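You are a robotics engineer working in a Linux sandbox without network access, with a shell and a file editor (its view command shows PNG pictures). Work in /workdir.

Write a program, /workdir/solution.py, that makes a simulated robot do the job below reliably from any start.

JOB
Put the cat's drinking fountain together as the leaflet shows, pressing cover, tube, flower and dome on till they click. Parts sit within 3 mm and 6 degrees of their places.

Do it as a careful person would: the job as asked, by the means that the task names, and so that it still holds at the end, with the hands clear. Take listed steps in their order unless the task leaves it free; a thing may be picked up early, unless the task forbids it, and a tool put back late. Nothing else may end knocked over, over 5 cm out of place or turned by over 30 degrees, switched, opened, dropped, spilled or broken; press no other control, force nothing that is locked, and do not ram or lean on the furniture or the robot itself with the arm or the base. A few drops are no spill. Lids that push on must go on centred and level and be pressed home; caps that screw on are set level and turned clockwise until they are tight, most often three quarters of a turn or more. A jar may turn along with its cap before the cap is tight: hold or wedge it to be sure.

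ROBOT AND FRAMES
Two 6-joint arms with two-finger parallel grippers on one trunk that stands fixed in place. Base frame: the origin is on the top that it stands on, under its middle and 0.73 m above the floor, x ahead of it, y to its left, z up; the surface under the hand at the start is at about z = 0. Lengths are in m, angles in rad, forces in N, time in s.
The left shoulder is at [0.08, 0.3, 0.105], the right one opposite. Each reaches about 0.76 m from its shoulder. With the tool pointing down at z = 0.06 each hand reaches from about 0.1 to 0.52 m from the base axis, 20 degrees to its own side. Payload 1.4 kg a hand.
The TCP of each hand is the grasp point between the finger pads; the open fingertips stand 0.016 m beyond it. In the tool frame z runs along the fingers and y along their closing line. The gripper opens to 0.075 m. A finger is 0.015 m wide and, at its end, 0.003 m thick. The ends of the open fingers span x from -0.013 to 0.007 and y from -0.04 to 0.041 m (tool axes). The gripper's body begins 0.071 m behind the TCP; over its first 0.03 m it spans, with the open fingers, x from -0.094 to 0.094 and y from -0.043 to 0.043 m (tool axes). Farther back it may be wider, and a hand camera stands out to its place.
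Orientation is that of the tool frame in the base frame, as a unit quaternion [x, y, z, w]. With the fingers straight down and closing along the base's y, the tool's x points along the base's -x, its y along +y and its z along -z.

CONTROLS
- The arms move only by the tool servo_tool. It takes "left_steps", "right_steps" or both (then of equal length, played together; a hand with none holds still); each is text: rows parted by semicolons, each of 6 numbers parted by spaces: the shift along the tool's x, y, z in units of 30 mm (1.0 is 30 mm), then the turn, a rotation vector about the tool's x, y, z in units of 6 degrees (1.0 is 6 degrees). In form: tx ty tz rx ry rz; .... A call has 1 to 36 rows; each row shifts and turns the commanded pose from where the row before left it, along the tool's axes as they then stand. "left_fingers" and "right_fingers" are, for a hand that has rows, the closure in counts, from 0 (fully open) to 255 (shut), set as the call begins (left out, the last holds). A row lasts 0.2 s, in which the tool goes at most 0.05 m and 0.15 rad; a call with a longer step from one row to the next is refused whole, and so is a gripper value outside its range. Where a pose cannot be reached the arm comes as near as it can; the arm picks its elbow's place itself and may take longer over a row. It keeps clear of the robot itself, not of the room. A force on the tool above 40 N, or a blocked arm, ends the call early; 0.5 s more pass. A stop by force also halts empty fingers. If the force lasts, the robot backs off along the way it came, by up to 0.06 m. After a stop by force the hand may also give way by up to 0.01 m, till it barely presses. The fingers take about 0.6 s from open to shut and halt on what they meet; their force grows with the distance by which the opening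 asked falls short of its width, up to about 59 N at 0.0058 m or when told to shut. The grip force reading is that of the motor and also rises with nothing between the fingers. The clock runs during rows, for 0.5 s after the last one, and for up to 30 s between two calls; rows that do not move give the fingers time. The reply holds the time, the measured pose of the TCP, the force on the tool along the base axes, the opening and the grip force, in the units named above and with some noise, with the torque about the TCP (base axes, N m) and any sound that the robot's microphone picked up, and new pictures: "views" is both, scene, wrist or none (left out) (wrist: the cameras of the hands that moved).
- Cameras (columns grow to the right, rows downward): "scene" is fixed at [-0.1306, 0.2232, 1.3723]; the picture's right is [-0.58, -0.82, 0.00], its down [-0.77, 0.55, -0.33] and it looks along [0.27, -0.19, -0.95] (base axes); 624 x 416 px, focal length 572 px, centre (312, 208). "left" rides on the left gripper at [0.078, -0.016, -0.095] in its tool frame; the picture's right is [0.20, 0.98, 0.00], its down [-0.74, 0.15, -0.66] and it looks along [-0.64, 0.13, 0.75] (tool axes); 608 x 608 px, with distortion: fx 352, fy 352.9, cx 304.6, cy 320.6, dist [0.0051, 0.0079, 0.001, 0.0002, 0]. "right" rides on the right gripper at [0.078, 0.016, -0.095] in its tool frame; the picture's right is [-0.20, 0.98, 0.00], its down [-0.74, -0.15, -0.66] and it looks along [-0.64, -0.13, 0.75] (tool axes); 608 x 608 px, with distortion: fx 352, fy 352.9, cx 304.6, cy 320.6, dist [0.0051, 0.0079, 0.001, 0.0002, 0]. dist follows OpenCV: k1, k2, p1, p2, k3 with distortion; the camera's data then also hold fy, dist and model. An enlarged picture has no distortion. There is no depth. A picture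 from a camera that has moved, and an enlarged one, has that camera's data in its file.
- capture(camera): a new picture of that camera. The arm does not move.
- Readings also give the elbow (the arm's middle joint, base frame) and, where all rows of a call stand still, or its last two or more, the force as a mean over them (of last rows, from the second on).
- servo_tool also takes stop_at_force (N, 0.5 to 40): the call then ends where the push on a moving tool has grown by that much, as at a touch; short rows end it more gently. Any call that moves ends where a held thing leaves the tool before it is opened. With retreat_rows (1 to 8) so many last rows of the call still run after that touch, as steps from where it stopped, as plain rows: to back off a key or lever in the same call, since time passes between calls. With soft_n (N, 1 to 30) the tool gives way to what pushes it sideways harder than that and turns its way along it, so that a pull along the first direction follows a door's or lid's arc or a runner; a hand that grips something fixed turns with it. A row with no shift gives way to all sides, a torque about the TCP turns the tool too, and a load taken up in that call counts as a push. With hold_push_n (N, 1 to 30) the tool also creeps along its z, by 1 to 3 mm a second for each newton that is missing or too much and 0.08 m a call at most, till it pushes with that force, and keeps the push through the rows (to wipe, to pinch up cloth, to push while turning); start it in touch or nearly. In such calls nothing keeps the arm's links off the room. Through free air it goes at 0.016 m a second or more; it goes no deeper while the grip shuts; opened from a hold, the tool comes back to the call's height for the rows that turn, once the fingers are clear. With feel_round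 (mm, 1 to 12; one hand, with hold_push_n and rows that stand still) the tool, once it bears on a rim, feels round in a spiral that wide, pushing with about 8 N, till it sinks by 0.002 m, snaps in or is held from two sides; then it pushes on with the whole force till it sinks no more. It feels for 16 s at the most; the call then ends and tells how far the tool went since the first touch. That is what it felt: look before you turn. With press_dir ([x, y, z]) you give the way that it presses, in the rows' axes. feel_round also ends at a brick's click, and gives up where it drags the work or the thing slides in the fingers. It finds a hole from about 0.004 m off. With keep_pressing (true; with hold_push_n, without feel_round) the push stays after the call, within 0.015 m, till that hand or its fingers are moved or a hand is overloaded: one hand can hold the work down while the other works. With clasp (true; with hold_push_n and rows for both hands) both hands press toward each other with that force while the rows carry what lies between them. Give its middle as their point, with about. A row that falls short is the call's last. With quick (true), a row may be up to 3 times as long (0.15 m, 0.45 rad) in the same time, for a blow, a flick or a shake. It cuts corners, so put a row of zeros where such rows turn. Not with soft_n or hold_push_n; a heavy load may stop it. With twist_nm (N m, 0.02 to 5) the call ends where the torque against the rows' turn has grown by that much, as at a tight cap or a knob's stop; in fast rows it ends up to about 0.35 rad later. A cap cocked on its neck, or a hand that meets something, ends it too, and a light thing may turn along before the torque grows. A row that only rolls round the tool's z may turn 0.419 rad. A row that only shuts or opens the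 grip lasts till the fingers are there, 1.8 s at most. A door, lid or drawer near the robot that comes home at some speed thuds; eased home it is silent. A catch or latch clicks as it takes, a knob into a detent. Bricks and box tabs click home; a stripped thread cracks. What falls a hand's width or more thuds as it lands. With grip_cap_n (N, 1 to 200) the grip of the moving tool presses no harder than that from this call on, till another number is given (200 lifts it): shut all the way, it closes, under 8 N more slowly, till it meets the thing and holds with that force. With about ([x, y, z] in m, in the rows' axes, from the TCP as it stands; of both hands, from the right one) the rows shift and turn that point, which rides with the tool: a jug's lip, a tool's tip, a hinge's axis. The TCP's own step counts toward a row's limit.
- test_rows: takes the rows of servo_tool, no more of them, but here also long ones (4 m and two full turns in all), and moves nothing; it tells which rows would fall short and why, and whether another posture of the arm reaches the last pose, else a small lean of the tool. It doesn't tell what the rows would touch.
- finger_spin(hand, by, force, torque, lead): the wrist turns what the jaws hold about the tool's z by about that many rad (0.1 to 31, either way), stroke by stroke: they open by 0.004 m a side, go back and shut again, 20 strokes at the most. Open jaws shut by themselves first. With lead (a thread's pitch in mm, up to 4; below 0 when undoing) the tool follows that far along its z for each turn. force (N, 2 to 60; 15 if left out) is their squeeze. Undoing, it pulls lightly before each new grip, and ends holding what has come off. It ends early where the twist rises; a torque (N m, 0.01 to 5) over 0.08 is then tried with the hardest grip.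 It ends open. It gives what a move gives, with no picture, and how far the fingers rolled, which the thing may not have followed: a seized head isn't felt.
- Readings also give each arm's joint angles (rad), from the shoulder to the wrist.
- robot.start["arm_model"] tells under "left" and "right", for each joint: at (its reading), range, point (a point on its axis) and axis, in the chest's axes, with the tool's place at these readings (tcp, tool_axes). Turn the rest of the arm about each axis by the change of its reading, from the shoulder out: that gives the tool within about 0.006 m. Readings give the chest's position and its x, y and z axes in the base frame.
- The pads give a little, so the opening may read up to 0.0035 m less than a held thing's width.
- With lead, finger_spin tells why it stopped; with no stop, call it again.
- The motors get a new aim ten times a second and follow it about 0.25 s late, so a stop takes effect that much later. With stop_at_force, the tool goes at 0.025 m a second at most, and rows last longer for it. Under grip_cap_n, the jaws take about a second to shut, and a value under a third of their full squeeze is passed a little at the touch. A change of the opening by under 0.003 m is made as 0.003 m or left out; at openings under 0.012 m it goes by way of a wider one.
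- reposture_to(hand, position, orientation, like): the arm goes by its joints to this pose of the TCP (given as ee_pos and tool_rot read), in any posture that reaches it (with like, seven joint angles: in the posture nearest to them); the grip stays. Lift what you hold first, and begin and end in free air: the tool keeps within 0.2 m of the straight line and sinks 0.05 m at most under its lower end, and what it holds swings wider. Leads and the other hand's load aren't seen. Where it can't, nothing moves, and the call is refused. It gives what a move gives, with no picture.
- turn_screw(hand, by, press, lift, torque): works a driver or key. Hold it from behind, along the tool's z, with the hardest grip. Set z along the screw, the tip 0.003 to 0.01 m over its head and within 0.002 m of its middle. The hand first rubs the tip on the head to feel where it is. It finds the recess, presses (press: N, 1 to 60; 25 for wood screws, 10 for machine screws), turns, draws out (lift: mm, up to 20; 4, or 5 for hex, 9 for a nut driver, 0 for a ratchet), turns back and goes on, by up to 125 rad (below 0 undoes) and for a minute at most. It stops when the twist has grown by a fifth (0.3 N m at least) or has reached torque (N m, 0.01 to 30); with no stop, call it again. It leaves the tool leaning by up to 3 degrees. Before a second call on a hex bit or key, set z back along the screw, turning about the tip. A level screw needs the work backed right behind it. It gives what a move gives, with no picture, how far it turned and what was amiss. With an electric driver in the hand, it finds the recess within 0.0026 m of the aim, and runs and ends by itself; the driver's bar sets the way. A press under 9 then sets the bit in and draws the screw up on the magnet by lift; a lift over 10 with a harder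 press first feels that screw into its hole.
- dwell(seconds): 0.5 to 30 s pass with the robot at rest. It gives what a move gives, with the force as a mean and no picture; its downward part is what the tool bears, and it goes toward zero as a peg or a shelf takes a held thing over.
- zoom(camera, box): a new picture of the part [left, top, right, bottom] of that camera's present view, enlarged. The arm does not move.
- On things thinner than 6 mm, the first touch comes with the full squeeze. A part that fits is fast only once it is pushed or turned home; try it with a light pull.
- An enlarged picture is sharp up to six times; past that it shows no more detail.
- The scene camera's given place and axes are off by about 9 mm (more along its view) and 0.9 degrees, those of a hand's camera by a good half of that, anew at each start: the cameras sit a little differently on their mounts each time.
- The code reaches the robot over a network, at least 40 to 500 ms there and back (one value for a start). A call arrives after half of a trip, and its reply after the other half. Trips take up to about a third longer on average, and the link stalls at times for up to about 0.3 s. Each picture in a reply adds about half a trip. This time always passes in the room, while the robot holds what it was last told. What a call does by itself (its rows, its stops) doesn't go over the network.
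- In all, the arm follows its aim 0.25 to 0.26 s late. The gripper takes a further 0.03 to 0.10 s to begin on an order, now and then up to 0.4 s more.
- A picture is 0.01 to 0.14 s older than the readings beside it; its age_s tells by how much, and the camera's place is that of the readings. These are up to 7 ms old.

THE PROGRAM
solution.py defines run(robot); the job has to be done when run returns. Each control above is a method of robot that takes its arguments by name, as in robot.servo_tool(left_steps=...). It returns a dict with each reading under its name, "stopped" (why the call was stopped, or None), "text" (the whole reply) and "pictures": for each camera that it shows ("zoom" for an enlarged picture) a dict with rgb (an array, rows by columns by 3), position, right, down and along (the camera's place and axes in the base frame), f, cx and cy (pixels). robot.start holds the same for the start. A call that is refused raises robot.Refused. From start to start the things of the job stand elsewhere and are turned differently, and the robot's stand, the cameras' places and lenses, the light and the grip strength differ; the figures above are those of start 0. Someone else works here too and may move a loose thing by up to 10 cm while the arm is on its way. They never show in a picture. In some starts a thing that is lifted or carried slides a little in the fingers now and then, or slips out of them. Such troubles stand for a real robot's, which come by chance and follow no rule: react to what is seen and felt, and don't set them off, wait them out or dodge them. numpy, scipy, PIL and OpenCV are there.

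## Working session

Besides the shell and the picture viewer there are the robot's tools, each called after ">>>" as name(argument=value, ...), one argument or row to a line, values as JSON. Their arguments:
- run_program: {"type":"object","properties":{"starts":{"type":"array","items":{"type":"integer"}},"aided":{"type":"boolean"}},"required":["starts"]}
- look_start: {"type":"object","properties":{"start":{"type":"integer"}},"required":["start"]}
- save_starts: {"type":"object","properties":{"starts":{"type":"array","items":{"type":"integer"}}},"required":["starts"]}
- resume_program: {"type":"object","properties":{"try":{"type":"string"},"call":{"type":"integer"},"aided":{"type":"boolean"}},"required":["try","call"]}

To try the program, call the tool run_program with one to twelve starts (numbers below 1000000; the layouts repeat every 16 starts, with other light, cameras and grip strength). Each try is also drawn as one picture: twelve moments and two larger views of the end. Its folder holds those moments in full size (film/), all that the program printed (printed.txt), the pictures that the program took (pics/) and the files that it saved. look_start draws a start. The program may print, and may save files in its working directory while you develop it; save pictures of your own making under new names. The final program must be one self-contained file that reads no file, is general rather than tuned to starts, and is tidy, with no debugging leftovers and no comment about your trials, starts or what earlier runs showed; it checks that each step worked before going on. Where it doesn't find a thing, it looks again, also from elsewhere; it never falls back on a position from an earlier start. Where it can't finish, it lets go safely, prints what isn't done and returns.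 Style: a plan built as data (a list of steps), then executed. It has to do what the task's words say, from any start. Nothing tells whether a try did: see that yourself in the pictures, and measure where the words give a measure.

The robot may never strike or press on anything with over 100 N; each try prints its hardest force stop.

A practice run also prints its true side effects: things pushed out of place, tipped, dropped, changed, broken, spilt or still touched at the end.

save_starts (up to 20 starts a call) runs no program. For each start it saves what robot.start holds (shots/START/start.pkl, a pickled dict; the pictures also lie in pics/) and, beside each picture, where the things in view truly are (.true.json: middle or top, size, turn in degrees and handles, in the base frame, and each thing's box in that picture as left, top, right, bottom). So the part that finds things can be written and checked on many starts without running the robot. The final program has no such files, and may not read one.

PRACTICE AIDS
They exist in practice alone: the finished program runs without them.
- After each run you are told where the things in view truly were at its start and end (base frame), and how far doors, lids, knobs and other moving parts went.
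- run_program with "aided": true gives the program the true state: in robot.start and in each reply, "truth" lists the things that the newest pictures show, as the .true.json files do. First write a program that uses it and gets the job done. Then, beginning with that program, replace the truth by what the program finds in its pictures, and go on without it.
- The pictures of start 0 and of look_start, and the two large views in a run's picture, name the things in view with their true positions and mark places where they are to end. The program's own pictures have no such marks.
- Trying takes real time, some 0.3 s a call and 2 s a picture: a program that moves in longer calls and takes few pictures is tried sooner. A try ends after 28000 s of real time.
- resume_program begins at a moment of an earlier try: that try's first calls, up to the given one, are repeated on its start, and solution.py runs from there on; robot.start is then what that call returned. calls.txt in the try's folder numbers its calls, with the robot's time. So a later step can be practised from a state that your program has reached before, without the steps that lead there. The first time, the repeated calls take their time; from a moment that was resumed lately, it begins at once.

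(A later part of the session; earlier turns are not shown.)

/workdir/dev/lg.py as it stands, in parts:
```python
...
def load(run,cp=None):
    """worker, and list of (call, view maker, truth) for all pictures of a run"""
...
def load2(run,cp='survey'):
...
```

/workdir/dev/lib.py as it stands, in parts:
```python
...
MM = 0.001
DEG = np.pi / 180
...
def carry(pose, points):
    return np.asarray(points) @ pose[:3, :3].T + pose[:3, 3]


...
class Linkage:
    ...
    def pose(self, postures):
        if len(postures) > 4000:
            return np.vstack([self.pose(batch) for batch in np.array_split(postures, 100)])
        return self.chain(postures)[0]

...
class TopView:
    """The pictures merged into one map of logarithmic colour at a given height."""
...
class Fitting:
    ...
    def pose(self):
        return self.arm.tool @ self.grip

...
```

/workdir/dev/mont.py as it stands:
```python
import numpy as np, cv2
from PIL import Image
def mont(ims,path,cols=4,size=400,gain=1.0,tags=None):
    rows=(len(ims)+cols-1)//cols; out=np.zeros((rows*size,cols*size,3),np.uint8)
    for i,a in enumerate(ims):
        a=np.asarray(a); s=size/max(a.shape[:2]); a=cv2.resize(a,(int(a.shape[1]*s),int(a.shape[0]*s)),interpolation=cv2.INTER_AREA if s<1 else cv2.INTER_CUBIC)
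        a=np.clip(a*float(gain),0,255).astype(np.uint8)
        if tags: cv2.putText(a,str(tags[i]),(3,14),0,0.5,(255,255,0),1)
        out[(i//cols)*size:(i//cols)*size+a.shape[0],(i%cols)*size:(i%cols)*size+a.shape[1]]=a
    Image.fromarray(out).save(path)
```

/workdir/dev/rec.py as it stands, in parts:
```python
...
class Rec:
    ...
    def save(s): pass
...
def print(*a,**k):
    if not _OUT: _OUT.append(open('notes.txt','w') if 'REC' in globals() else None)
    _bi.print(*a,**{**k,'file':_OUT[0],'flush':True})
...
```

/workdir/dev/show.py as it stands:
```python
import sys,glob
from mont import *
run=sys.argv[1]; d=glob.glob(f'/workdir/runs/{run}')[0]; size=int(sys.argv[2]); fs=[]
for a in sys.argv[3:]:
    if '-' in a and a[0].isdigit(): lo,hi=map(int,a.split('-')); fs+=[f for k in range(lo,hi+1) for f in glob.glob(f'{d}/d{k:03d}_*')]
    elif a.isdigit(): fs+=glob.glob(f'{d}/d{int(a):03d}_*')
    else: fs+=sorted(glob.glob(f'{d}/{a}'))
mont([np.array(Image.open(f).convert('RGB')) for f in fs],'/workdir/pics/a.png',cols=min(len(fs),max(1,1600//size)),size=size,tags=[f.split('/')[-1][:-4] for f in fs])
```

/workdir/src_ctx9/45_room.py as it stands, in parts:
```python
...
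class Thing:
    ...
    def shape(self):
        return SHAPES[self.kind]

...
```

>>> run_program(
  starts=[136,130,135,138,142,143,132,129,133,134,141,139],
  aided=true,
)

```text
start 136: the program ran to its end; ended at 2412 s after 1315 calls; force stops 0; side effects: wf dome is still touched; picture: runs/041_start136/film.png
truly, at the start (base frame, m): cordless pump middle [0.222, 0.089, 0.024], turned 73.0 degrees; filter dish middle [0.442, 0.267, 0.022], turned 2.0 degrees; carbon filter middle [0.228, 0.335, 0.019], turned 142.0 degrees; carbon filter middle [0.154, -0.344, 0.017], turned -177.0 degrees; drinking plate middle [0.4, -0.225, 0.021], turned -90.0 degrees; impeller cover middle [0.157, 0.066, 0.018], turned 21.0 degrees; riser tube middle [0.15, 0.219, 0.008], turned -178.0 degrees; flower spout middle [0.18, -0.033, 0.022], turned 21.0 degrees; flower dome middle [0.324, -0.35, 0.018], turned 167.0 degrees; fountain basin middle [0.375, -0.015, 0.047], turned -90.0 degrees; drying board middle [0.33, -0.015, 0.012], turned -90.0 degrees; fountain leaflet middle [0.656, -0.092, 0.133], turned -100.0 degrees; linen napkin middle [0.568, -0.602, 0.131], its own corners [[0.735, -0.441, 0.132], [0.431, -0.437, 0.134], [0.413, -0.744, 0.131], [0.718, -0.749, 0.131]], 100% lying open; hub leaflet middle [0.61, -0.309, -0.207], turned -180.0 degrees; badge stand leaflet middle [0.175, -0.309, -0.207], turned -180.0 degrees
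truly, at the end (base frame, m): carbon filter middle [0.376, 0.022, 0.073], turned 89.0 degrees; carbon filter middle [0.154, -0.344, 0.017], turned -177.0 degrees; drinking plate middle [0.374, -0.016, 0.09], turned -50.0 degrees; riser tube middle [0.375, -0.015, 0.086], turned 93.0 degrees; flower spout middle [0.375, -0.015, 0.12], turned -49.0 degrees; flower dome middle [0.375, -0.015, 0.135], turned -63.0 degrees; fountain basin middle [0.375, -0.015, 0.047], turned -90.0 degrees; drying board middle [0.33, -0.015, 0.012], turned -90.0 degrees; fountain leaflet middle [0.656, -0.092, 0.133], turned -100.0 degrees
ENDED dome ['first filter', 'TIME'] real 9528 cpu 448 rss 374

start 130: the program ran to its end; ended at 1904 s after 944 calls; force stops 0; side effects: wf flower is still touched; picture: runs/041_start130/film.png
truly, at the start (base frame, m): cordless pump middle [0.034, 0.127, 0.015], turned 12.0 degrees; impeller middle [0.255, 0.052, 0.021], turned -116.0 degrees; foam ring middle [0.222, -0.15, 0.019], turned -90.0 degrees; filter dish middle [0.456, 0.25, 0.022], turned -49.0 degrees; carbon filter middle [0.205, 0.331, 0.019], turned 77.0 degrees; carbon filter middle [0.202, -0.358, 0.019], turned -30.0 degrees; drinking plate middle [0.4, -0.225, 0.021], turned -90.0 degrees; impeller cover middle [0.222, -0.015, 0.021], turned -90.0 degrees; riser tube middle [0.142, -0.179, 0.008], turned -162.0 degrees; flower spout middle [0.124, 0.075, 0.013], turned 28.0 degrees; flower dome middle [0.336, -0.383, 0.018], turned 122.0 degrees; fountain leaflet middle [0.639, -0.169, 0.133], turned -92.0 degrees; fountain basin middle [0.375, -0.015, 0.047], turned -90.0 degrees; drying board middle [0.33, -0.015, 0.012], turned -90.0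 degrees; linen napkin middle [0.568, -0.602, 0.131], its own corners [[0.735, -0.441, 0.132], [0.431, -0.437, 0.134], [0.413, -0.744, 0.131], [0.718, -0.749, 0.131]], 100% lying open
truly, at the end (base frame, m): filter dish middle [0.375, -0.015, 0.072], turned -80.0 degrees; carbon filter middle [0.368, 0.021, 0.073], turned 100.0 degrees; drinking plate middle [0.374, -0.016, 0.09], turned -10.0 degrees; riser tube middle [0.375, -0.015, 0.086], turned 156.0 degrees; flower spout middle [0.375, -0.016, 0.12], turned 180.0 degrees; flower dome middle [0.336, -0.383, 0.018], turned 122.0 degrees; fountain basin middle [0.375, -0.015, 0.047], turned -90.0 degrees; drying board middle [0.33, -0.015, 0.012], turned -90.0 degrees; fountain leaflet middle [0.639, -0.169, 0.133], turned -92.0 degrees
ENDED flower ['TIME'] real 9525 cpu 204 rss 367

start 135: the program ran to its end; ended at 1914 s after 1099 calls; force stops 0; side effects: wf flower is still touched; picture: runs/041_start135/film.png
truly, at the start (base frame, m): cordless pump middle [0.222, 0.11, 0.024], turned -90.0 degrees; impeller middle [0.113, 0.12, 0.012], turned 50.0 degrees; foam ring middle [0.21, -0.201, 0.019], turned 113.0 degrees; filter dish middle [0.466, 0.216, 0.022], turned -25.0 degrees; carbon filter middle [0.216, 0.31, 0.019], turned 101.0 degrees; carbon filter middle [0.207, -0.328, 0.019], turned 61.0 degrees; drinking plate middle [0.4, -0.225, 0.021], turned -90.0 degrees; riser tube middle [0.251, -0.078, 0.017], turned -65.0 degrees; flower spout middle [0.156, 0.202, 0.019], turned -161.0 degrees; flower dome middle [0.367, -0.363, 0.018], turned -180.0 degrees; fountain leaflet middle [0.63, -0.128, 0.133], turned -89.0 degrees; fountain basin middle [0.375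, -0.015, 0.047], turned -90.0 degrees; drying board middle [0.33, -0.015, 0.012], turned -90.0 degrees; linen napkin middle [0.568, -0.602, 0.131], its own corners [[0.735, -0.441, 0.132], [0.431, -0.437, 0.134], [0.413, -0.744, 0.131], [0.718, -0.749, 0.131]], 100% lying open
truly, at the end (base frame, m): filter dish middle [0.375, -0.014, 0.072], turned -101.0 degrees; carbon filter middle [0.383, 0.022, 0.073], turned 79.0 degrees; drinking plate middle [0.374, -0.014, 0.09], turned -140.0 degrees; riser tube middle [0.374, -0.014, 0.086], turned 17.0 degrees; flower spout middle [0.373, -0.014, 0.121], turned -21.0 degrees; flower dome middle [0.367, -0.363, 0.018], turned -180.0 degrees; fountain basin middle [0.375, -0.015, 0.047], turned -90.0 degrees; drying board middle [0.33, -0.015, 0.012], turned -90.0 degrees; fountain leaflet middle [0.63, -0.128, 0.133], turned -89.0 degrees
ENDED flower ['TIME'] real 9509 cpu 200 rss 380

start 138: the program ran to its end; ended at 861 s after 467 calls; force stops 0; side effects: none; picture: runs/041_start138/film.png
truly, at the start (base frame, m): cordless pump middle [0.355, 0.346, 0.024], turned -73.0 degrees; impeller middle [0.17, 0.122, 0.021], turned -68.0 degrees; foam ring middle [0.23, -0.159, 0.019], turned -114.0 degrees; filter dish middle [0.398, 0.19, 0.022], turned -90.0 degrees; carbon filter middle [0.243, 0.307, 0.019], turned 90.0 degrees; carbon filter middle [0.3, -0.374, 0.019], turned -90.0 degrees; drinking plate middle [0.4, -0.225, 0.021], turned -90.0 degrees; impeller cover middle [0.25, -0.054, 0.021], turned 149.0 degrees; riser tube middle [0.136, -0.109, 0.008], turned -31.0 degrees; flower spout middle [0.183, 0.208, 0.022], turned -23.0 degrees; flower dome middle [0.165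, -0.39, 0.014], turned 15.0 degrees; fountain basin middle [0.375, -0.015, 0.047], turned -90.0 degrees; drying board middle [0.33, -0.015, 0.012], turned -90.0 degrees; fountain leaflet middle [0.664, -0.116, 0.133], turned -80.0 degrees; linen napkin middle [0.568, -0.602, 0.131], its own corners [[0.735, -0.441, 0.132], [0.431, -0.437, 0.134], [0.413, -0.744, 0.131], [0.718, -0.749, 0.131]], 100% lying open
truly, at the end (base frame, m): cordless pump middle [0.375, -0.016, 0.032], turned -113.0 degrees; foam ring middle [0.375, -0.016, 0.033], turned -44.0 degrees; filter dish middle [0.398, 0.19, 0.022], turned -90.0 degrees; carbon filter middle [0.243, 0.307, 0.019], turned 90.0 degrees; carbon filter middle [0.3, -0.374, 0.019], turned -90.0 degrees; drinking plate middle [0.4, -0.225, 0.021], turned -90.0 degrees; impeller cover middle [0.375, -0.016, 0.055], turned -122.0 degrees; riser tube middle [0.28, 0.179, 0.038], turned 53.0 degrees; flower spout middle [0.251, 0.22, 0.022], turned -22.0 degrees; flower dome middle [0.165, -0.39, 0.014], turned 15.0 degrees; fountain basin middle [0.375, -0.015, 0.047], turned -90.0 degrees; drying board middle [0.33, -0.015, 0.012], turned -90.0 degrees; linen napkin middle [0.568, -0.602, 0.131], its own corners [[0.735, -0.441, 0.132], [0.431, -0.437, 0.134], [0.413, -0.744, 0.131], [0.718, -0.749, 0.131]], 100% lying open; fountain leaflet middle [0.664, -0.116, 0.133], turned -80.0 degrees
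ENDED tube ['tube'] real 3972 cpu 216 rss 372

start 142: the program ran to its end; ended at 1463 s after 900 calls; force stops 0; side effects: none; picture: runs/041_start142/film.png
truly, at the start (base frame, m): cordless pump middle [0.144, -0.173, 0.015], turned 8.0 degrees; impeller middle [0.205, 0.078, 0.021], turned -46.0 degrees; foam ring middle [0.141, -0.109, 0.014], turned 7.0 degrees; filter dish middle [0.459, 0.188, 0.022], turned 179.0 degrees; carbon filter middle [0.243, 0.307, 0.019], turned 90.0 degrees; carbon filter middle [0.202, -0.344, 0.019], turned -13.0 degrees; drinking plate middle [0.365, -0.236, 0.021], turned 175.0 degrees; impeller cover middle [0.183, -0.001, 0.021], turned -179.0 degrees; riser tube middle [0.193, -0.052, 0.017], turned -67.0 degrees; flower spout middle [0.246, 0.153, 0.022], turned 10.0 degrees; flower dome middle [0.214, -0.182, 0.018], turned 49.0 degrees; fountain leaflet middle [0.616, -0.181, 0.133], turned -87.0 degrees; fountain basin middle [0.375, -0.015, 0.047], turned -90.0 degrees; drying board middle [0.33, -0.015, 0.012], turned -90.0 degrees; linen napkin middle [0.568, -0.602, 0.131], its own corners [[0.735, -0.441, 0.132], [0.431, -0.437, 0.134], [0.413, -0.744, 0.131], [0.718, -0.749, 0.131]], 100% lying open
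truly, at the end (base frame, m): filter dish middle [0.374, -0.015, 0.072], turned 81.0 degrees; carbon filter middle [0.38, 0.023, 0.073], turned 81.0 degrees; drinking plate middle [0.374, -0.015, 0.09], turned -125.0 degrees; riser tube middle [0.375, -0.015, 0.086], turned -67.0 degrees; flower spout middle [0.375, -0.015, 0.12], turned -96.0 degrees; flower dome middle [0.375, -0.015, 0.134], turned -31.0 degrees; fountain leaflet middle [0.616, -0.181, 0.133], turned -87.0 degrees; fountain basin middle [0.375, -0.015, 0.047], turned -90.0 degrees; drying board middle [0.33, -0.015, 0.012], turned -90.0 degrees; linen napkin middle [0.568, -0.602, 0.131], its own corners [[0.735, -0.441, 0.132], [0.431, -0.437, 0.134], [0.413, -0.744, 0.131], [0.718, -0.749, 0.131]], 100% lying open
ENDED dome [] real 6923 cpu 172 rss 376

start 143: the program ran to its end; ended at 1604 s after 957 calls; force stops 0; side effects: none; picture: runs/041_start143/film.png
truly, at the start (base frame, m): cordless pump middle [0.155, -0.029, 0.021], turned -163.0 degrees; impeller middle [0.23, 0.161, 0.021], turned 46.0 degrees; foam ring middle [0.097, 0.144, 0.01], turned 147.0 degrees; filter dish middle [0.471, 0.294, 0.022], turned 36.0 degrees; carbon filter middle [0.243, 0.357, 0.019], turned 90.0 degrees; carbon filter middle [0.243, -0.287, 0.019], turned -90.0 degrees; drinking plate middle [0.4, -0.175, 0.021], turned -90.0 degrees; impeller cover middle [0.167, -0.183, 0.021], turned -82.0 degrees; riser tube middle [0.127, -0.119, 0.008], turned 126.0 degrees; flower spout middle [0.287, 0.236, 0.022], turned -164.0 degrees; flower dome middle [0.265, -0.201, 0.018], turned 148.0 degrees; fountain basin middle [0.375, 0.035, 0.047], turned -90.0 degrees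; fountain leaflet middle [0.632, -0.134, 0.133], turned -93.0 degrees; drying board middle [0.33, 0.035, 0.012], turned -90.0 degrees; linen napkin middle [0.568, -0.552, 0.131], its own corners [[0.735, -0.391, 0.132], [0.431, -0.387, 0.134], [0.413, -0.694, 0.131], [0.718, -0.699, 0.131]], 100% lying open
truly, at the end (base frame, m): filter dish middle [0.375, 0.036, 0.072], turned 80.0 degrees; carbon filter middle [0.381, 0.071, 0.073], turned 80.0 degrees; drinking plate middle [0.374, 0.035, 0.09], turned 10.0 degrees; riser tube middle [0.375, 0.035, 0.086], turned -108.0 degrees; flower spout middle [0.375, 0.035, 0.12], turned -160.0 degrees; flower dome middle [0.375, 0.035, 0.134], turned -163.0 degrees; fountain basin middle [0.375, 0.035, 0.047], turned -90.0 degrees; drying board middle [0.33, 0.035, 0.012], turned -90.0 degrees; linen napkin middle [0.568, -0.552, 0.131], its own corners [[0.735, -0.391, 0.132], [0.431, -0.387, 0.134], [0.413, -0.694, 0.131], [0.718, -0.699, 0.131]], 100% lying open; fountain leaflet middle [0.632, -0.134, 0.133], turned -93.0 degrees
ENDED dome [] real 7692 cpu 182 rss 389

start 132: the program ran to its end; ended at 1818 s after 1093 calls; force stops 0; side effects: none; picture: runs/041_start132/film.png
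truly, at the start (base frame, m): cordless pump middle [0.13, 0.177, 0.015], turned 135.0 degrees; impeller middle [0.285, -0.209, 0.021], turned -90.0 degrees; foam ring middle [0.189, -0.13, 0.019], turned 20.0 degrees; filter dish middle [0.398, 0.19, 0.022], turned -90.0 degrees; carbon filter middle [0.211, 0.322, 0.019], turned -76.0 degrees; carbon filter middle [0.194, -0.334, 0.019], turned -83.0 degrees; drinking plate middle [0.4, -0.225, 0.021], turned -90.0 degrees; impeller cover middle [0.168, -0.043, 0.021], turned 111.0 degrees; riser tube middle [0.271, 0.11, 0.017], turned -1.0 degrees; flower spout middle [0.242, 0.192, 0.022], turned -156.0 degrees; flower dome middle [0.175, -0.215, 0.018], turned -93.0 degrees; fountain leaflet middle [0.642, -0.152, 0.133], turned -82.0 degrees; fountain basin middle [0.375, -0.015, 0.047], turned -90.0 degrees; drying board middle [0.33, -0.015, 0.012], turned -90.0 degrees; linen napkin middle [0.568, -0.602, 0.131], its own corners [[0.735, -0.441, 0.132], [0.431, -0.437, 0.134], [0.413, -0.744, 0.131], [0.718, -0.749, 0.131]], 100% lying open
truly, at the end (base frame, m): filter dish middle [0.375, -0.015, 0.072], turned -101.0 degrees; carbon filter middle [0.368, -0.052, 0.073], turned -101.0 degrees; drinking plate middle [0.375, -0.015, 0.09], turned -33.0 degrees; riser tube middle [0.376, -0.014, 0.086], turned -27.0 degrees; flower spout middle [0.376, -0.014, 0.12], turned 70.0 degrees; flower dome middle [0.376, -0.014, 0.134], turned -53.0 degrees; fountain basin middle [0.375, -0.015, 0.047], turned -90.0 degrees; drying board middle [0.33, -0.015, 0.012], turned -90.0 degrees; fountain leaflet middle [0.642, -0.152, 0.133], turned -82.0 degrees; linen napkin middle [0.568, -0.602, 0.131], its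 own corners [[0.735, -0.441, 0.132], [0.431, -0.437, 0.134], [0.413, -0.744, 0.131], [0.718, -0.749, 0.131]], 100% lying open
ENDED dome [] real 8598 cpu 224 rss 374

start 129: the program ran to its end; ended at 1482 s after 963 calls; force stops 0; side effects: none; picture: runs/041_start129/film.png
truly, at the start (base frame, m): cordless pump middle [0.263, 0.215, 0.024], turned 132.0 degrees; impeller middle [0.241, -0.109, 0.021], turned 37.0 degrees; foam ring middle [0.106, -0.119, 0.01], turned 18.0 degrees; filter dish middle [0.449, 0.222, 0.022], turned -22.0 degrees; carbon filter middle [0.243, 0.307, 0.019], turned 90.0 degrees; carbon filter middle [0.243, -0.337, 0.019], turned -90.0 degrees; drinking plate middle [0.4, -0.225, 0.021], turned -90.0 degrees; impeller cover middle [0.154, -0.246, 0.018], turned 13.0 degrees; flower spout middle [0.094, 0.08, 0.013], turned 105.0 degrees; flower dome middle [0.275, -0.22, 0.018], turned 74.0 degrees; fountain leaflet middle [0.632, -0.186, 0.133], turned -91.0 degrees; fountain basin middle [0.375, -0.015, 0.047], turned -90.0 degrees; drying board middle [0.33, -0.015, 0.012], turned -90.0 degrees; linen napkin middle [0.568, -0.602, 0.131], its own corners [[0.735, -0.441, 0.132], [0.431, -0.437, 0.134], [0.413, -0.744, 0.131], [0.718, -0.749, 0.131]], 100% lying open
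truly, at the end (base frame, m): cordless pump middle [0.375, -0.015, 0.032], turned 33.0 degrees; filter dish middle [0.374, -0.015, 0.072], turned -81.0 degrees; carbon filter middle [0.368, 0.021, 0.073], turned 99.0 degrees; drinking plate middle [0.374, -0.016, 0.09], turned -129.0 degrees; riser tube middle [0.375, -0.015, 0.086], turned -16.0 degrees; flower spout middle [0.375, -0.015, 0.12], turned -180.0 degrees; flower dome middle [0.375, -0.015, 0.134], turned 164.0 degrees; fountain basin middle [0.375, -0.015, 0.047], turned -90.0 degrees; fountain leaflet middle [0.632, -0.186, 0.133], turned -91.0 degrees; drying board middle [0.33, -0.015, 0.012], turned -90.0 degrees; linen napkin middle [0.568, -0.602, 0.131], its own corners [[0.735, -0.441, 0.132], [0.431, -0.437, 0.134], [0.413, -0.744, 0.131], [0.718, -0.749, 0.131]], 100% lying open
ENDED dome [] real 7071 cpu 189 rss 372

start 133: the program ran to its end; ended at 1970 s after 996 calls; force stops 0; side effects: none; picture: runs/041_start133/film.png
truly, at the start (base frame, m): cordless pump middle [0.167, 0.097, 0.024], turned 14.0 degrees; foam ring middle [0.178, -0.138, 0.019], turned -99.0 degrees; filter dish middle [0.422, 0.281, 0.022], turned -80.0 degrees; carbon filter middle [0.243, 0.307, 0.019], turned 90.0 degrees; carbon filter middle [0.2, -0.337, 0.019], turned -178.0 degrees; drinking plate middle [0.4, -0.225, 0.021], turned -90.0 degrees; impeller cover middle [0.174, -0.061, 0.021], turned 106.0 degrees; riser tube middle [0.285, 0.164, 0.017], turned -29.0 degrees; flower spout middle [0.18, 0.208, 0.022], turned 165.0 degrees; flower dome middle [0.249, -0.025, 0.018], turned 167.0 degrees; fountain leaflet middle [0.64, -0.133, 0.133], turned -86.0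 degrees; fountain basin middle [0.375, -0.015, 0.047], turned -90.0 degrees; drying board middle [0.33, -0.015, 0.012], turned -90.0 degrees; linen napkin middle [0.568, -0.602, 0.131], its own corners [[0.735, -0.441, 0.132], [0.431, -0.437, 0.134], [0.413, -0.744, 0.131], [0.718, -0.749, 0.131]], 100% lying open; hub leaflet middle [0.61, -0.309, -0.207], turned -180.0 degrees
truly, at the end (base frame, m): filter dish middle [0.375, -0.015, 0.072], turned -100.0 degrees; carbon filter middle [0.382, 0.022, 0.073], turned 80.0 degrees; drinking plate middle [0.375, -0.015, 0.09], turned -11.0 degrees; riser tube middle [0.376, -0.016, 0.086], turned 50.0 degrees; flower spout middle [0.376, -0.016, 0.12], turned -80.0 degrees; flower dome middle [0.249, -0.025, 0.018], turned 167.0 degrees; fountain basin middle [0.375, -0.015, 0.047], turned -90.0 degrees; drying board middle [0.33, -0.015, 0.012], turned -90.0 degrees; fountain leaflet middle [0.64, -0.133, 0.133], turned -86.0 degrees
ENDED dome ['TIME'] real 9501 cpu 196 rss 379

start 134: the program ran to its end; ended at 1618 s after 840 calls; force stops 0; side effects: none; picture: runs/041_start134/film.png
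truly, at the start (base frame, m): cordless pump middle [0.153, -0.022, 0.02], turned 66.0 degrees; impeller middle [0.042, 0.138, 0.012], turned -162.0 degrees; foam ring middle [0.222, -0.15, 0.019], turned -90.0 degrees; filter dish middle [0.447, 0.188, 0.022], turned -11.0 degrees; carbon filter middle [0.219, -0.336, 0.019], turned -55.0 degrees; drinking plate middle [0.4, -0.225, 0.021], turned -90.0 degrees; impeller cover middle [0.138, -0.107, 0.012], turned 131.0 degrees; riser tube middle [0.304, 0.111, 0.017], turned 7.0 degrees; flower spout middle [0.222, 0.2, 0.022], turned -90.0 degrees; flower dome middle [0.171, -0.234, 0.018], turned -120.0 degrees; fountain leaflet middle [0.648, -0.155, 0.133], turned -91.0 degrees; fountain basin middle [0.375, -0.015, 0.047], turned -90.0 degrees; drying board middle [0.33, -0.015, 0.012], turned -90.0 degrees; linen napkin middle [0.568, -0.602, 0.131], its own corners [[0.735, -0.441, 0.132], [0.431, -0.437, 0.134], [0.413, -0.744, 0.131], [0.718, -0.749, 0.131]], 100% lying open
truly, at the end (base frame, m): filter dish middle [0.375, -0.015, 0.072], turned -100.0 degrees; carbon filter middle [0.381, 0.022, 0.073], turned 80.0 degrees; drinking plate middle [0.375, -0.014, 0.09], turned 0.0 degrees; riser tube middle [0.375, -0.014, 0.086], turned -80.0 degrees; flower spout middle [0.375, -0.014, 0.12], turned -112.0 degrees; flower dome middle [0.375, -0.014, 0.134], turned -60.0 degrees; fountain basin middle [0.375, -0.015, 0.047], turned -90.0 degrees; drying board middle [0.33, -0.015, 0.012], turned -90.0 degrees; fountain leaflet middle [0.648, -0.155, 0.133], turned -91.0 degrees; linen napkin middle [0.568, -0.602, 0.131], its own corners [[0.735, -0.441, 0.132], [0.431, -0.437, 0.134], [0.413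, -0.744, 0.131], [0.718, -0.749, 0.131]], 100% lying open
ENDED dome [] real 7506 cpu 181 rss 380

start 141: the program ran to its end; ended at 1864 s after 1145 calls; force stops 0; side effects: wf flower is still touched; picture: runs/041_start141/film.png
truly, at the start (base frame, m): cordless pump middle [0.177, -0.084, 0.024], turned -174.0 degrees; impeller middle [0.204, 0.073, 0.021], turned 167.0 degrees; foam ring middle [0.182, -0.169, 0.019], turned -9.0 degrees; filter dish middle [0.446, 0.218, 0.022], turned -7.0 degrees; carbon filter middle [0.257, 0.267, 0.019], turned -10.0 degrees; carbon filter middle [0.243, -0.337, 0.019], turned -90.0 degrees; drinking plate middle [0.4, -0.225, 0.021], turned -90.0 degrees; impeller cover middle [0.108, 0.194, 0.012], turned -30.0 degrees; riser tube middle [0.262, -0.193, 0.017], turned -9.0 degrees; flower spout middle [0.266, 0.133, 0.022], turned 94.0 degrees; flower dome middle [0.2, -0.251, 0.018], turned -118.0 degrees; fountain leaflet middle [0.605, -0.138, 0.133], turned -89.0 degrees; fountain basin middle [0.375, -0.015, 0.047], turned -90.0 degrees; drying board middle [0.33, -0.015, 0.012], turned -90.0 degrees; linen napkin middle [0.568, -0.602, 0.131], its own corners [[0.735, -0.441, 0.132], [0.431, -0.437, 0.134], [0.413, -0.744, 0.131], [0.718, -0.749, 0.131]], 100% lying open
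truly, at the end (base frame, m): filter dish middle [0.375, -0.015, 0.072], turned -102.0 degrees; carbon filter middle [0.383, 0.021, 0.073], turned 78.0 degrees; drinking plate middle [0.375, -0.015, 0.09], turned -59.0 degrees; riser tube middle [0.375, -0.015, 0.086], turned -60.0 degrees; flower spout middle [0.375, -0.013, 0.128], turned -140.0 degrees; flower dome middle [0.2, -0.251, 0.018], turned -118.0 degrees; fountain basin middle [0.375, -0.015, 0.047], turned -90.0 degrees; drying board middle [0.33, -0.015, 0.012], turned -90.0 degrees; fountain leaflet middle [0.605, -0.138, 0.133], turned -89.0 degrees
ENDED flower ['TIME'] real 9515 cpu 217 rss 377

start 139: the program ran to its end; ended at 1768 s after 930 calls; force stops 0; side effects: none; picture: runs/041_start139/film.png
truly, at the start (base frame, m): cordless pump middle [0.188, -0.135, 0.024], turned 122.0 degrees; impeller middle [0.167, -0.193, 0.021], turned -40.0 degrees; foam ring middle [0.226, -0.033, 0.019], turned -39.0 degrees; filter dish middle [0.461, 0.259, 0.022], turned 115.0 degrees; carbon filter middle [0.243, 0.357, 0.019], turned 90.0 degrees; carbon filter middle [0.243, -0.287, 0.019], turned -90.0 degrees; drinking plate middle [0.4, -0.175, 0.021], turned -90.0 degrees; impeller cover middle [0.182, 0.073, 0.021], turned -47.0 degrees; riser tube middle [0.151, -0.102, 0.014], turned -60.0 degrees; flower spout middle [0.249, 0.26, 0.022], turned -8.0 degrees; flower dome middle [0.223, -0.209, 0.018], turned -149.0 degrees; fountain basin middle [0.375, 0.035, 0.047], turned -90.0 degrees; drying board middle [0.33, 0.035, 0.012], turned -90.0 degrees; fountain leaflet middle [0.642, -0.106, 0.133], turned -86.0 degrees; linen napkin middle [0.568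, -0.552, 0.131], its own corners [[0.735, -0.391, 0.132], [0.431, -0.387, 0.134], [0.413, -0.694, 0.131], [0.718, -0.699, 0.131]], 100% lying open
truly, at the end (base frame, m): filter dish middle [0.375, 0.035, 0.072], turned 100.0 degrees; carbon filter middle [0.368, 0.072, 0.073], turned 99.0 degrees; drinking plate middle [0.375, 0.034, 0.09], turned -149.0 degrees; riser tube middle [0.375, 0.035, 0.086], turned 153.0 degrees; flower spout middle [0.375, 0.035, 0.12], turned -130.0 degrees; flower dome middle [0.375, 0.035, 0.134], turned -59.0 degrees; fountain basin middle [0.375, 0.035, 0.047], turned -90.0 degrees; drying board middle [0.33, 0.035, 0.012], turned -90.0 degrees; linen napkin middle [0.568, -0.552, 0.131], its own corners [[0.735, -0.391, 0.132], [0.431, -0.387, 0.134], [0.413, -0.694, 0.131], [0.718, -0.699, 0.131]], 100% lying open; fountain leaflet middle [0.642, -0.106, 0.133], turned -86.0 degrees
ENDED dome [] real 8338 cpu 178 rss 370
```

```bash
cd /workdir && for s in 136 130 135 138 142 143 132 129 133 134 141 139; do echo "== $s: $(grep -E 'STEP' runs/041_start$s/notes.txt | sed -E 's/#[0-9]+ t([0-9]+) STEP (....)[a-z ]*(True|False)?.*/\2:\1\3/; s/True//' | tr '\n' ' ')"; grep -E '^[a-z ]+: |GAUGE' runs/041_start$s/notes.txt | grep -v '^   ' | cut -c1-110 | uniq -c; done
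```

```text
== 136: surv:100 pump:236 impe:381 cove:481 foam:577 tube:1571 dish:1687 firs:2035False seco:2135 plat:2220 flow:2323 
      1 impeller: the left arm's move ended early (None)
      3 tube: there is no way to the tube
      1 tube: the tube has slipped out of the fingers
      1 GAUGE 1.72 up True [0.222, -0.075, 0.038] [0.222, -0.075, 0.073] 0
      5 first filter: there is no way to the first filter
== 130: surv:124 pump:240 impe:324 cove:424 foam:515 tube:941 dish:1039 firs:1127 seco:1323 plat:1417 
      1 GAUGE 0.27 up False [0.222, -0.075, 0.038] [0.222, -0.075, 0.072] 0
      4 flower: the right arm's push ended early (stopped in row 4 (right hand): the arm was blocked; the commanded po
== 135: surv:98 pump:212 impe:332 cove:421 foam:493 tube:902 dish:988 firs:1173 seco:1312 plat:1433 
      1 GAUGE 0.35 up False [0.222, -0.074, 0.038] [0.222, -0.074, 0.072] 0
      1 first filter: the right arm's move ended early (None)
      1 flower: the left arm's push ended early (stopped in row 21 (left hand): the arm was blocked; the commanded pos
      1 flower: the left arm's push ended early (stopped in row 4 (left hand): the arm was blocked; the commanded pose
      1 flower: the left arm's push ended early (stopped in row 21 (left hand): the arm was blocked; the commanded pos
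      1 flower: the left arm's push ended early (stopped in row 4 (left hand): the arm was blocked; the commanded pose
== 138: surv:86 pump:248 impe:306 cove:446 foam:507 tube:822False 
      1 cover: the cover is no longer where it was
      5 tube: the right camera finds no place to look from
== 142: surv:87 pump:191 impe:254 cove:328 foam:418 tube:772 dish:866 firs:1033 seco:1101 plat:1228 flow:1332 dome:1458 
      1 GAUGE 1.65 up True [0.222, -0.075, 0.038] [0.222, -0.076, 0.073] 0
      1 plate: the plate has slipped out of the fingers
== 143: surv:89 pump:301 impe:436 cove:551 foam:614 tube:998 dish:1085 firs:1166 seco:1288 plat:1395 flow:1500 dome:1599 
      1 pump: the pump is no longer where it was
      1 GAUGE 1.63 up True [0.222, -0.025, 0.038] [0.222, -0.025, 0.073] 0
== 132: surv:92 pump:189 impe:281 cove:356 foam:551 tube:1000 dish:1147 firs:1275 seco:1434 plat:1530 flow:1663 dome:1813 
      1 tube: the fingers did not close on the tube
      1 tube: the right arm's move ended early (None)
      1 GAUGE 1.69 up True [0.222, -0.075, 0.038] [0.222, -0.075, 0.073] 0
      1 dish: the dish has slipped out of the fingers
      1 first filter: the right arm's push ended early (None)
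== 129: surv:84 pump:177 impe:249 cove:441 foam:557 tube:910 dish:1043 firs:1111 seco:1196 plat:1278 flow:1378 dome:1477 
      1 GAUGE 1.33 up True [0.222, -0.076, 0.038] [0.222, -0.076, 0.073] 0
== 133: surv:120 pump:264 impe:341 cove:448 foam:522 tube:950 dish:1054 firs:1248 seco:1356 plat:1481 flow:1962 
      1 GAUGE 1.87 up True [0.222, -0.076, 0.038] [0.222, -0.076, 0.073] 0
      1 flower: the flower does not go onto its seat
== 134: surv:109 pump:226 impe:318 cove:425 foam:538 tube:912 dish:999 firs:1148 seco:1250 plat:1361 flow:1503 dome:1613 
      1 GAUGE 1.74 up True [0.222, -0.075, 0.038] [0.222, -0.075, 0.073] 0
== 141: surv:93 pump:203 impe:284 cove:386 foam:498 tube:859 dish:936 firs:1205 seco:1300 plat:1385 
      1 GAUGE 0.44 up False [0.222, -0.075, 0.038] [0.222, -0.075, 0.072] 0
      1 first filter: the filter is no longer where it was
      4 flower: the left arm's push ended early (stopped in row 4 (left hand): the arm was blocked; the commanded pose
== 139: surv:112 pump:264 impe:355 cove:469 foam:557 tube:1016 dish:1103 firs:1318 seco:1429 plat:1529 flow:1640 dome:1762 
      1 GAUGE 1.57 up True [0.222, -0.025, 0.038] [0.222, -0.026, 0.073] 0
```

```bash
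cd /workdir && for s in 136 130 135 142 143 132 129 133 134 141 139; do echo "== $s $(grep GAUGE runs/041_start$s/notes.txt | cut -c1-20) $(grep ' gauge ' runs/041_start$s/notes.txt | sed -E 's/.*gauge (.) pic [0-9]+ ([0-9.]+)\/[0-9]+ ([0-9.]+)\/([0-9]+) (-?[0-9]\.[0-9]{1,2})[0-9]* elev ([0-9]+).*/\1 \2 \3\/\4 h\5 e\6 |/' | tr '\n' ' ')"; done; grep -n "" runs/041_start138/notes.txt | sed -n '/STEP foam/,$p' | cut -c1-190 | head -40
```

```text
== 136 GAUGE 1.72 up True [ l 0.60 0.74/149 h2.74 e24 | r 0.63 0.94/122 h1.95 e36 | l 0.65 0.90/110 h1.45 e37 | r 0.65 0.90/67 h1.48 e52 | 
== 130 GAUGE 0.27 up False  l 0.56 0.59/137 h0.17 e27 | r 0.63 0.93/100 h0.71 e41 | l 0.58 0.80/119 h0.22 e32 | r 0.66 0.90/69 h0.32 e51 | 
== 135 GAUGE 0.35 up False  l 0.60 0.75/137 h0.10 e27 | r 0.71 0.91/80 h0.59 e44 | l 0.69 0.72/96 h-0.16 e41 | r 0.64 0.86/110 h0.65 e38 | 
== 142 GAUGE 1.65 up True [ l 0.61 0.77/104 h1.61 e39 | r 0.65 0.92/105 h1.69 e38 | l 0.63 0.65/78 h0.99 e38 | r 0.60 0.90/93 h1.84 e44 | 
== 143 GAUGE 1.63 up True [ l 0.67 0.84/101 h1.47 e41 | r 0.66 0.93/115 h1.96 e35 | l 0.68 0.87/114 h1.67 e37 | r 0.69 0.91/94 h1.58 e41 | 
== 132 GAUGE 1.69 up True [ l 0.65 0.77/116 h1.36 e35 | l 0.61 0.70/105 h1.71 e38 | r 0.58 0.93/89 h1.66 e38 | l 0.64 0.87/72 h0.91 e38 | r 0.61 0.91/97 h1.78 e43 | 
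== 129 GAUGE 1.33 up True [ l 0.63 0.88/106 h1.08 e39 | r 0.64 0.91/111 h1.58 e37 | l 0.58 0.69/71 h0.73 e38 | r 0.60 0.90/95 h2.00 e43 | 
== 133 GAUGE 1.87 up True [ l 0.67 0.83/109 h1.50 e38 | r 0.60 0.93/108 h2.05 e39 | l 0.60 0.87/87 h1.68 e37 | r 0.66 0.92/84 h2.22 e46 | 
== 134 GAUGE 1.74 up True [ l 0.64 0.80/103 h1.43 e39 | r 0.67 0.93/126 h2.04 e32 | l 0.52 0.60/67 h0.15 e37 | r 0.66 0.93/99 h2.15 e42 | 
== 141 GAUGE 0.44 up False  l 0.60 0.82/115 h0.32 e35 | r 0.65 0.93/128 h0.64 e32 | l 0.61 0.79/114 h0.26 e35 | r 0.70 0.91/79 h0.54 e46 | 
== 139 GAUGE 1.57 up True [ l 0.66 0.72/94 h1.32 e43 | r 0.58 0.94/138 h1.89 e28 | l 0.63 0.81/105 h1.63 e39 | r 0.69 0.91/95 h1.50 e41 | 
140:#306 t507 STEP foam ring True real 2373 cpu 107 rss 372
141:   truth [([0.375, -0.016, 0.033], 0)]
142:CHECKPOINT foam ring call 306
143:#312 t519 inspect tube sup 0.82 n211 err[ 1.1 -2.3 -0.9] tilt 90.8/90 pic 61
144:#317 t528 take tube sup 0.81 n216 err[ 0.4 -3.3 -0.4] tilt 90.9/90 pic 62 [-0.8 -1.   0.5  0.  -0.   0.1]
145:#321 t537 reached [-0.4 -0.8  0.  -0.  -0.   0. ]
146:#322 t540 gap 0.0151
147:#324 t541 grip tube sup 0.71 n131 err[ 0.2 -4.   0.2] tilt 90.7/90 pic 63 [ 0.2 -0.3 -0.9 -0.   0.4  0.2]
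148:#324 t541 meeting [0.73, -0.43, 2.33, 0.22, 1.1, -0.42] [0.68, 0.06, 1.58, 1.04, 0.88, -0.98] 3.2267
149:#329 t553 grip tube sup 0.69 n133 err[ 1.  -2.9 -0.9] tilt 147.1/34 pic 64 [ 1.   0.2 -0.3  0.   0.  -0.1]
150:#334 t564 take tube sup 0.71 n187 err[-3.1  0.   1.4] tilt 146.3/34 pic 65 [-2.8  3.3  1.1 -0.7  0.5 -0.2]
151:#339 t571 reached [ 0.1 -0.   2.8 -0.3 -0.2  0.1]
152:#340 t573 gap 0.0151
153:#343 t577 grip tube sup 0.72 n158 err[-2.9 -0.5  1.6] tilt 33.6/34 pic 66 [-2.9 -1.1 -1.3 -0.  -0.1 -0. ]
154:#348 t586 grip tube sup 0.71 n137 err[-4.5 -0.3  1.5] tilt 1.0/1 pic 67 [ 0.4  1.1  0.4 -0.1 -0.1 -0.4]
155:#353 t596 compare r pic 68 0.74/173 0.11/42 [-2.4 -3.  -2.2] [-0.1 -3.  -0.7  0.7  0.3  0. ]
156:#354 t596 compare l pic 69 0.69/139 0.00/0 [-2.1  8.9 -4.6] [-2.1  8.3 -4.7 -0.1 -0.  -0. ]
157:#355 t596 grip tube sup 0.70 n139 err[-2.5 -0.   2. ] tilt 0.2/0 pic 70 [-0.5 -0.2  0.2  0.  -0.1  0.1]
158:#355 t596 measure [0. 0. 0. 0. 0. 0.] to home [ 0.2  0.6 21.1  0.  -0.1 -0.2]
159:tube: the right camera finds no place to look from
160:#356 t596 grip tube sup 0.69 n138 err[-3.3 -0.4  1.3] tilt 0.2/0 pic 71 [-1.  -0.2  0.1  0.  -0.1  0.1]
161:#364 t633 inspect cover sup 0.79 n349 err[-1.5  2.1  1.6] tilt 0.5/0 pic 72
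162:#364 t633 fountain [-0.3  3.1  0. ]
163:#367 t635 grip tube sup 0.71 n160 err[-3.7  0.1  2. ] tilt 0.2/0 pic 73 [ 1.  -0.2 -0.3 -0.1  0.2  0.1]
164:#372 t647 compare r pic 74 0.80/167 0.17/52 [ 2.4 -0.4 -2.5] [ 2.  -1.7 -3.2 -0.2  0.6 -0. ]
165:#373 t647 compare l pic 75 0.75/161 0.19/23 [ 0.7  7.4 -5.5] [ 0.5  7.3 -5.4  0.1  0.1  0. ]
166:#374 t647 grip tube sup 0.75 n161 err[-3.4  0.2  1.5] tilt 0.1/0 pic 76 [-0.1 -0.2 -0.1  0.1  0.1  0. ]
167:#374 t647 measure [0. 0. 0. 0. 0. 0.] to home [ 0.4  0.3 20.4  0.  -0.1 -0. ]
168:tube: the right camera finds no place to look from
169:#375 t647 grip tube sup 0.75 n160 err[-3.3 -0.2  1.8] tilt 0.0/0 pic 77 [-0.6 -0.2 -0.3  0.1  0.1  0. ]
170:#382 t680 inspect cover sup 0.81 n347 err[-1.6  1.8  1.6] tilt 0.5/0 pic 78
171:#382 t680 fountain [-0.2 -0.3  0. ]
172:#385 t681 grip tube sup 0.66 n140 err[-3.  -0.5  1.9] tilt 0.0/0 pic 79 [ 0.3  0.4  0.8 -0.  -0.2 -0.1]
173:#390 t693 compare r pic 80 0.78/165 0.18/50 [ 2.5 -0.9 -2. ] [ 1.3 -1.8 -2.3 -0.1  0.6 -0. ]
174:#391 t693 compare l pic 81 0.74/162 0.11/39 [ 1.5  1.  -0.6] [ 1.1  1.1 -0.2  0.2  0.  -0. ]
175:#392 t693 grip tube sup 0.73 n161 err[-3.5 -0.2  1.6] tilt 0.1/0 pic 82 [ 0.2 -0.3 -0.4 -0.   0.2  0.1]
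176:#392 t693 measure [0. 0. 0. 0. 0. 0.] to home [ 0.4 -0.3 20.2 -0.1  0.1  0.1]
177:tube: the right camera finds no place to look from
178:#393 t693 grip tube sup 0.73 n160 err[-3.4  0.4  1.9] tilt 0.1/0 pic 83 [-0.3 -0.2 -0.6 -0.   0.1  0.1]
179:#396 t715 grip tube sup 0.70 n135 err[0.  0.4 0.1] tilt 0.5/0 pic 84 [-0.3  0.9  0.1 -0.1  0.  -0.3]
```

```bash
cd /workdir/dev && python show.py 041_start138 400 68 69 74 75 80 81; head -16 ../runs/041_start138/notes.txt | cut -c1-120
```

```text
#76 t86 STEP survey real 533 cpu 67 rss 372
   basin err[-1.2 -1.8 -0. ] tilt 0.0/0
   plate err[ 1.2 -3.2 -2. ] tilt 0.2/0
   dish err[-1.5  2.5 -0.4] tilt 0.5/0
   filter err[ 0.1  2.4 -0.9] tilt 0.7/0
   filter missing
   foam ring err[-3.8 -0.1  0.2] tilt 0.1/0
   pump err[ 0.6  4.1 -0.1] tilt 0.5/0
   dome err[0.4 6.4 4.3] tilt 4.2/20
   flower err[-0.2  1.1  1. ] tilt 0.4/0
   tube err[-0.3 -1.4  1. ] tilt 89.4/90
   cover err[-0.5 -1.9  0.3] tilt 0.4/0
   impeller err[-1.6 -0.4  4.8] tilt 0.7/0
   holder 
   peg 
CHECKPOINT survey call 76
```

View /workdir/pics/a.png

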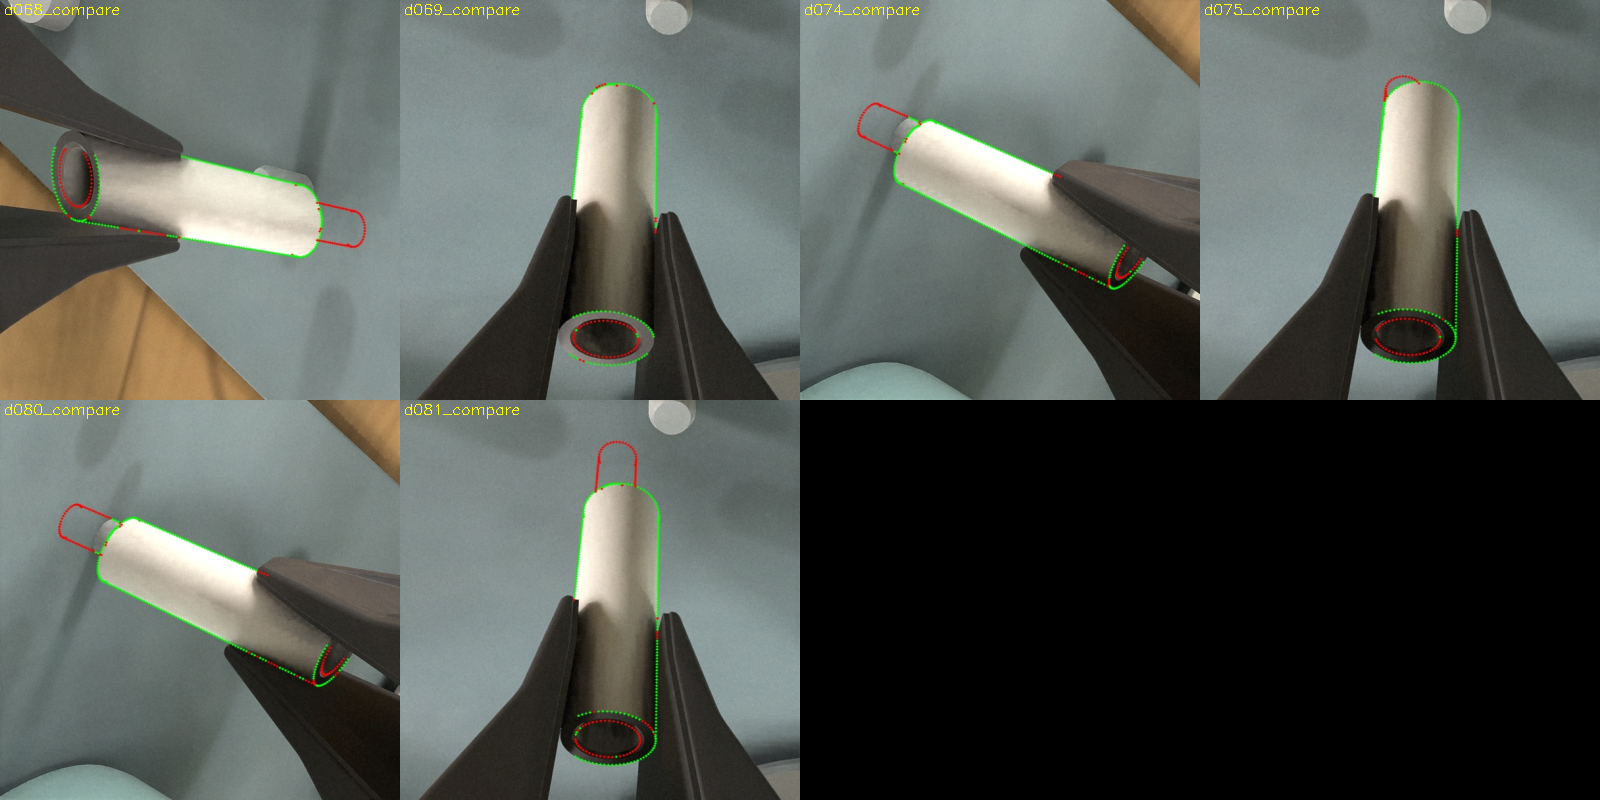

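```bash
cd /workdir/dev && cat > t70.py <<'E'
from lg import *
ims=[]
for run in sys.argv[1:]:
    w,V,R=load2(run,'survey'); B=w.room.board.pose
    print(run,'board',B[:3,3]/MM,round(np.arctan2(B[1,0],B[0,0])/DEG,1),'peg',w.room['peg'].pose[:3,3]/MM,'holder',w.room['holder'].pose[:3,3]/MM)
    if len(ims)<2:
        n0=pickle.load(open(glob.glob(f'/workdir/runs/{run}')[0]+'/cp_survey.pkl','rb'))['n']
        vs=[V[n][0]() for n in V if n<=n0 and R[n][0]=='capture']; top=TopView(vs,0.012); im=np.exp(top.colour); im=np.clip(im*200/np.percentile(im,95),0,255).astype(np.uint8)
        im=cv2.resize(im,None,fx=2,fy=2); px=lambda p:tuple(((p[:2]-top.LOW)/MM)[::-1].astype(int).tolist())
        cv2.polylines(im,[np.array([px(p) for p in carry(B,w.room.board.shape.lines[1]*MM)])],0,(255,0,0),1)
        for k in 'peg','holder': cv2.circle(im,px(w.room[k].pose[:3,3]),8,(255,0,0),1)
        ims.append(im[::-1,::-1][100:650])
Image.fromarray(np.vstack(ims)).save('/workdir/pics/a.png')
E
python t70.py 041_start138 039_start122 041_start136 041_start130 041_start135 041_start142 041_start143 041_start132 041_start129 041_start133 041_start134 041_start141 041_start139
```

```text
041_start138 board [328.2 -36.7   0. ] 0.2 peg [220.4 -97.    9. ] holder [220.  23.   9.]
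039_start122 board [331.4 -20.1   0. ] -0.3 peg [221.5 -76.    9. ] holder [222.4  43.9   9.1]
041_start136 board [327.8 -15.3   0. ] 0.2 peg [220.9 -75.    9.1] holder [220.6  45.1   9.3]
041_start130 board [331.1 -16.3   0. ] -0.2 peg [221.9 -76.    9.1] holder [221.5  43.2   9.1]
041_start135 board [328.2 -16.6   0. ] 0.3 peg [220.9 -76.1   9.2] holder [219.9  43.8   9.2]
041_start142 board [331.5 -15.5   0. ] -0.3 peg [221.8 -76.    9.1] holder [222.   44.7   9.2]
041_start143 board [328.4  35.    0. ] 0.2 peg [222.  -25.5   9.1] holder [222.5  94.3   9.2]
041_start132 board [329.2 -15.9   0. ] -0.1 peg [221.7 -75.2   9.1] holder [221.3  44.5   9.2]
041_start129 board [328.4 -17.1   0. ] 0.0 peg [220.8 -76.    9.1] holder [219.3  43.8   9.1]
041_start133 board [330.4 -16.9   0. ] -0.2 peg [221.7 -76.6   9.1] holder [221.6  43.5   9.1]
041_start134 board [330.5 -14.8   0. ] -0.2 peg [221.7 -74.7   9.1] holder [222.6  44.5   9.1]
041_start141 board [328.1 -15.4   0. ] 0.2 peg [221.1 -75.    9.1] holder [220.8  45.1   9.1]
041_start139 board [327.5  34.5   0. ] 0.3 peg [222.5 -25.3   9.1] holder [222.7  94.6   9.4]
```

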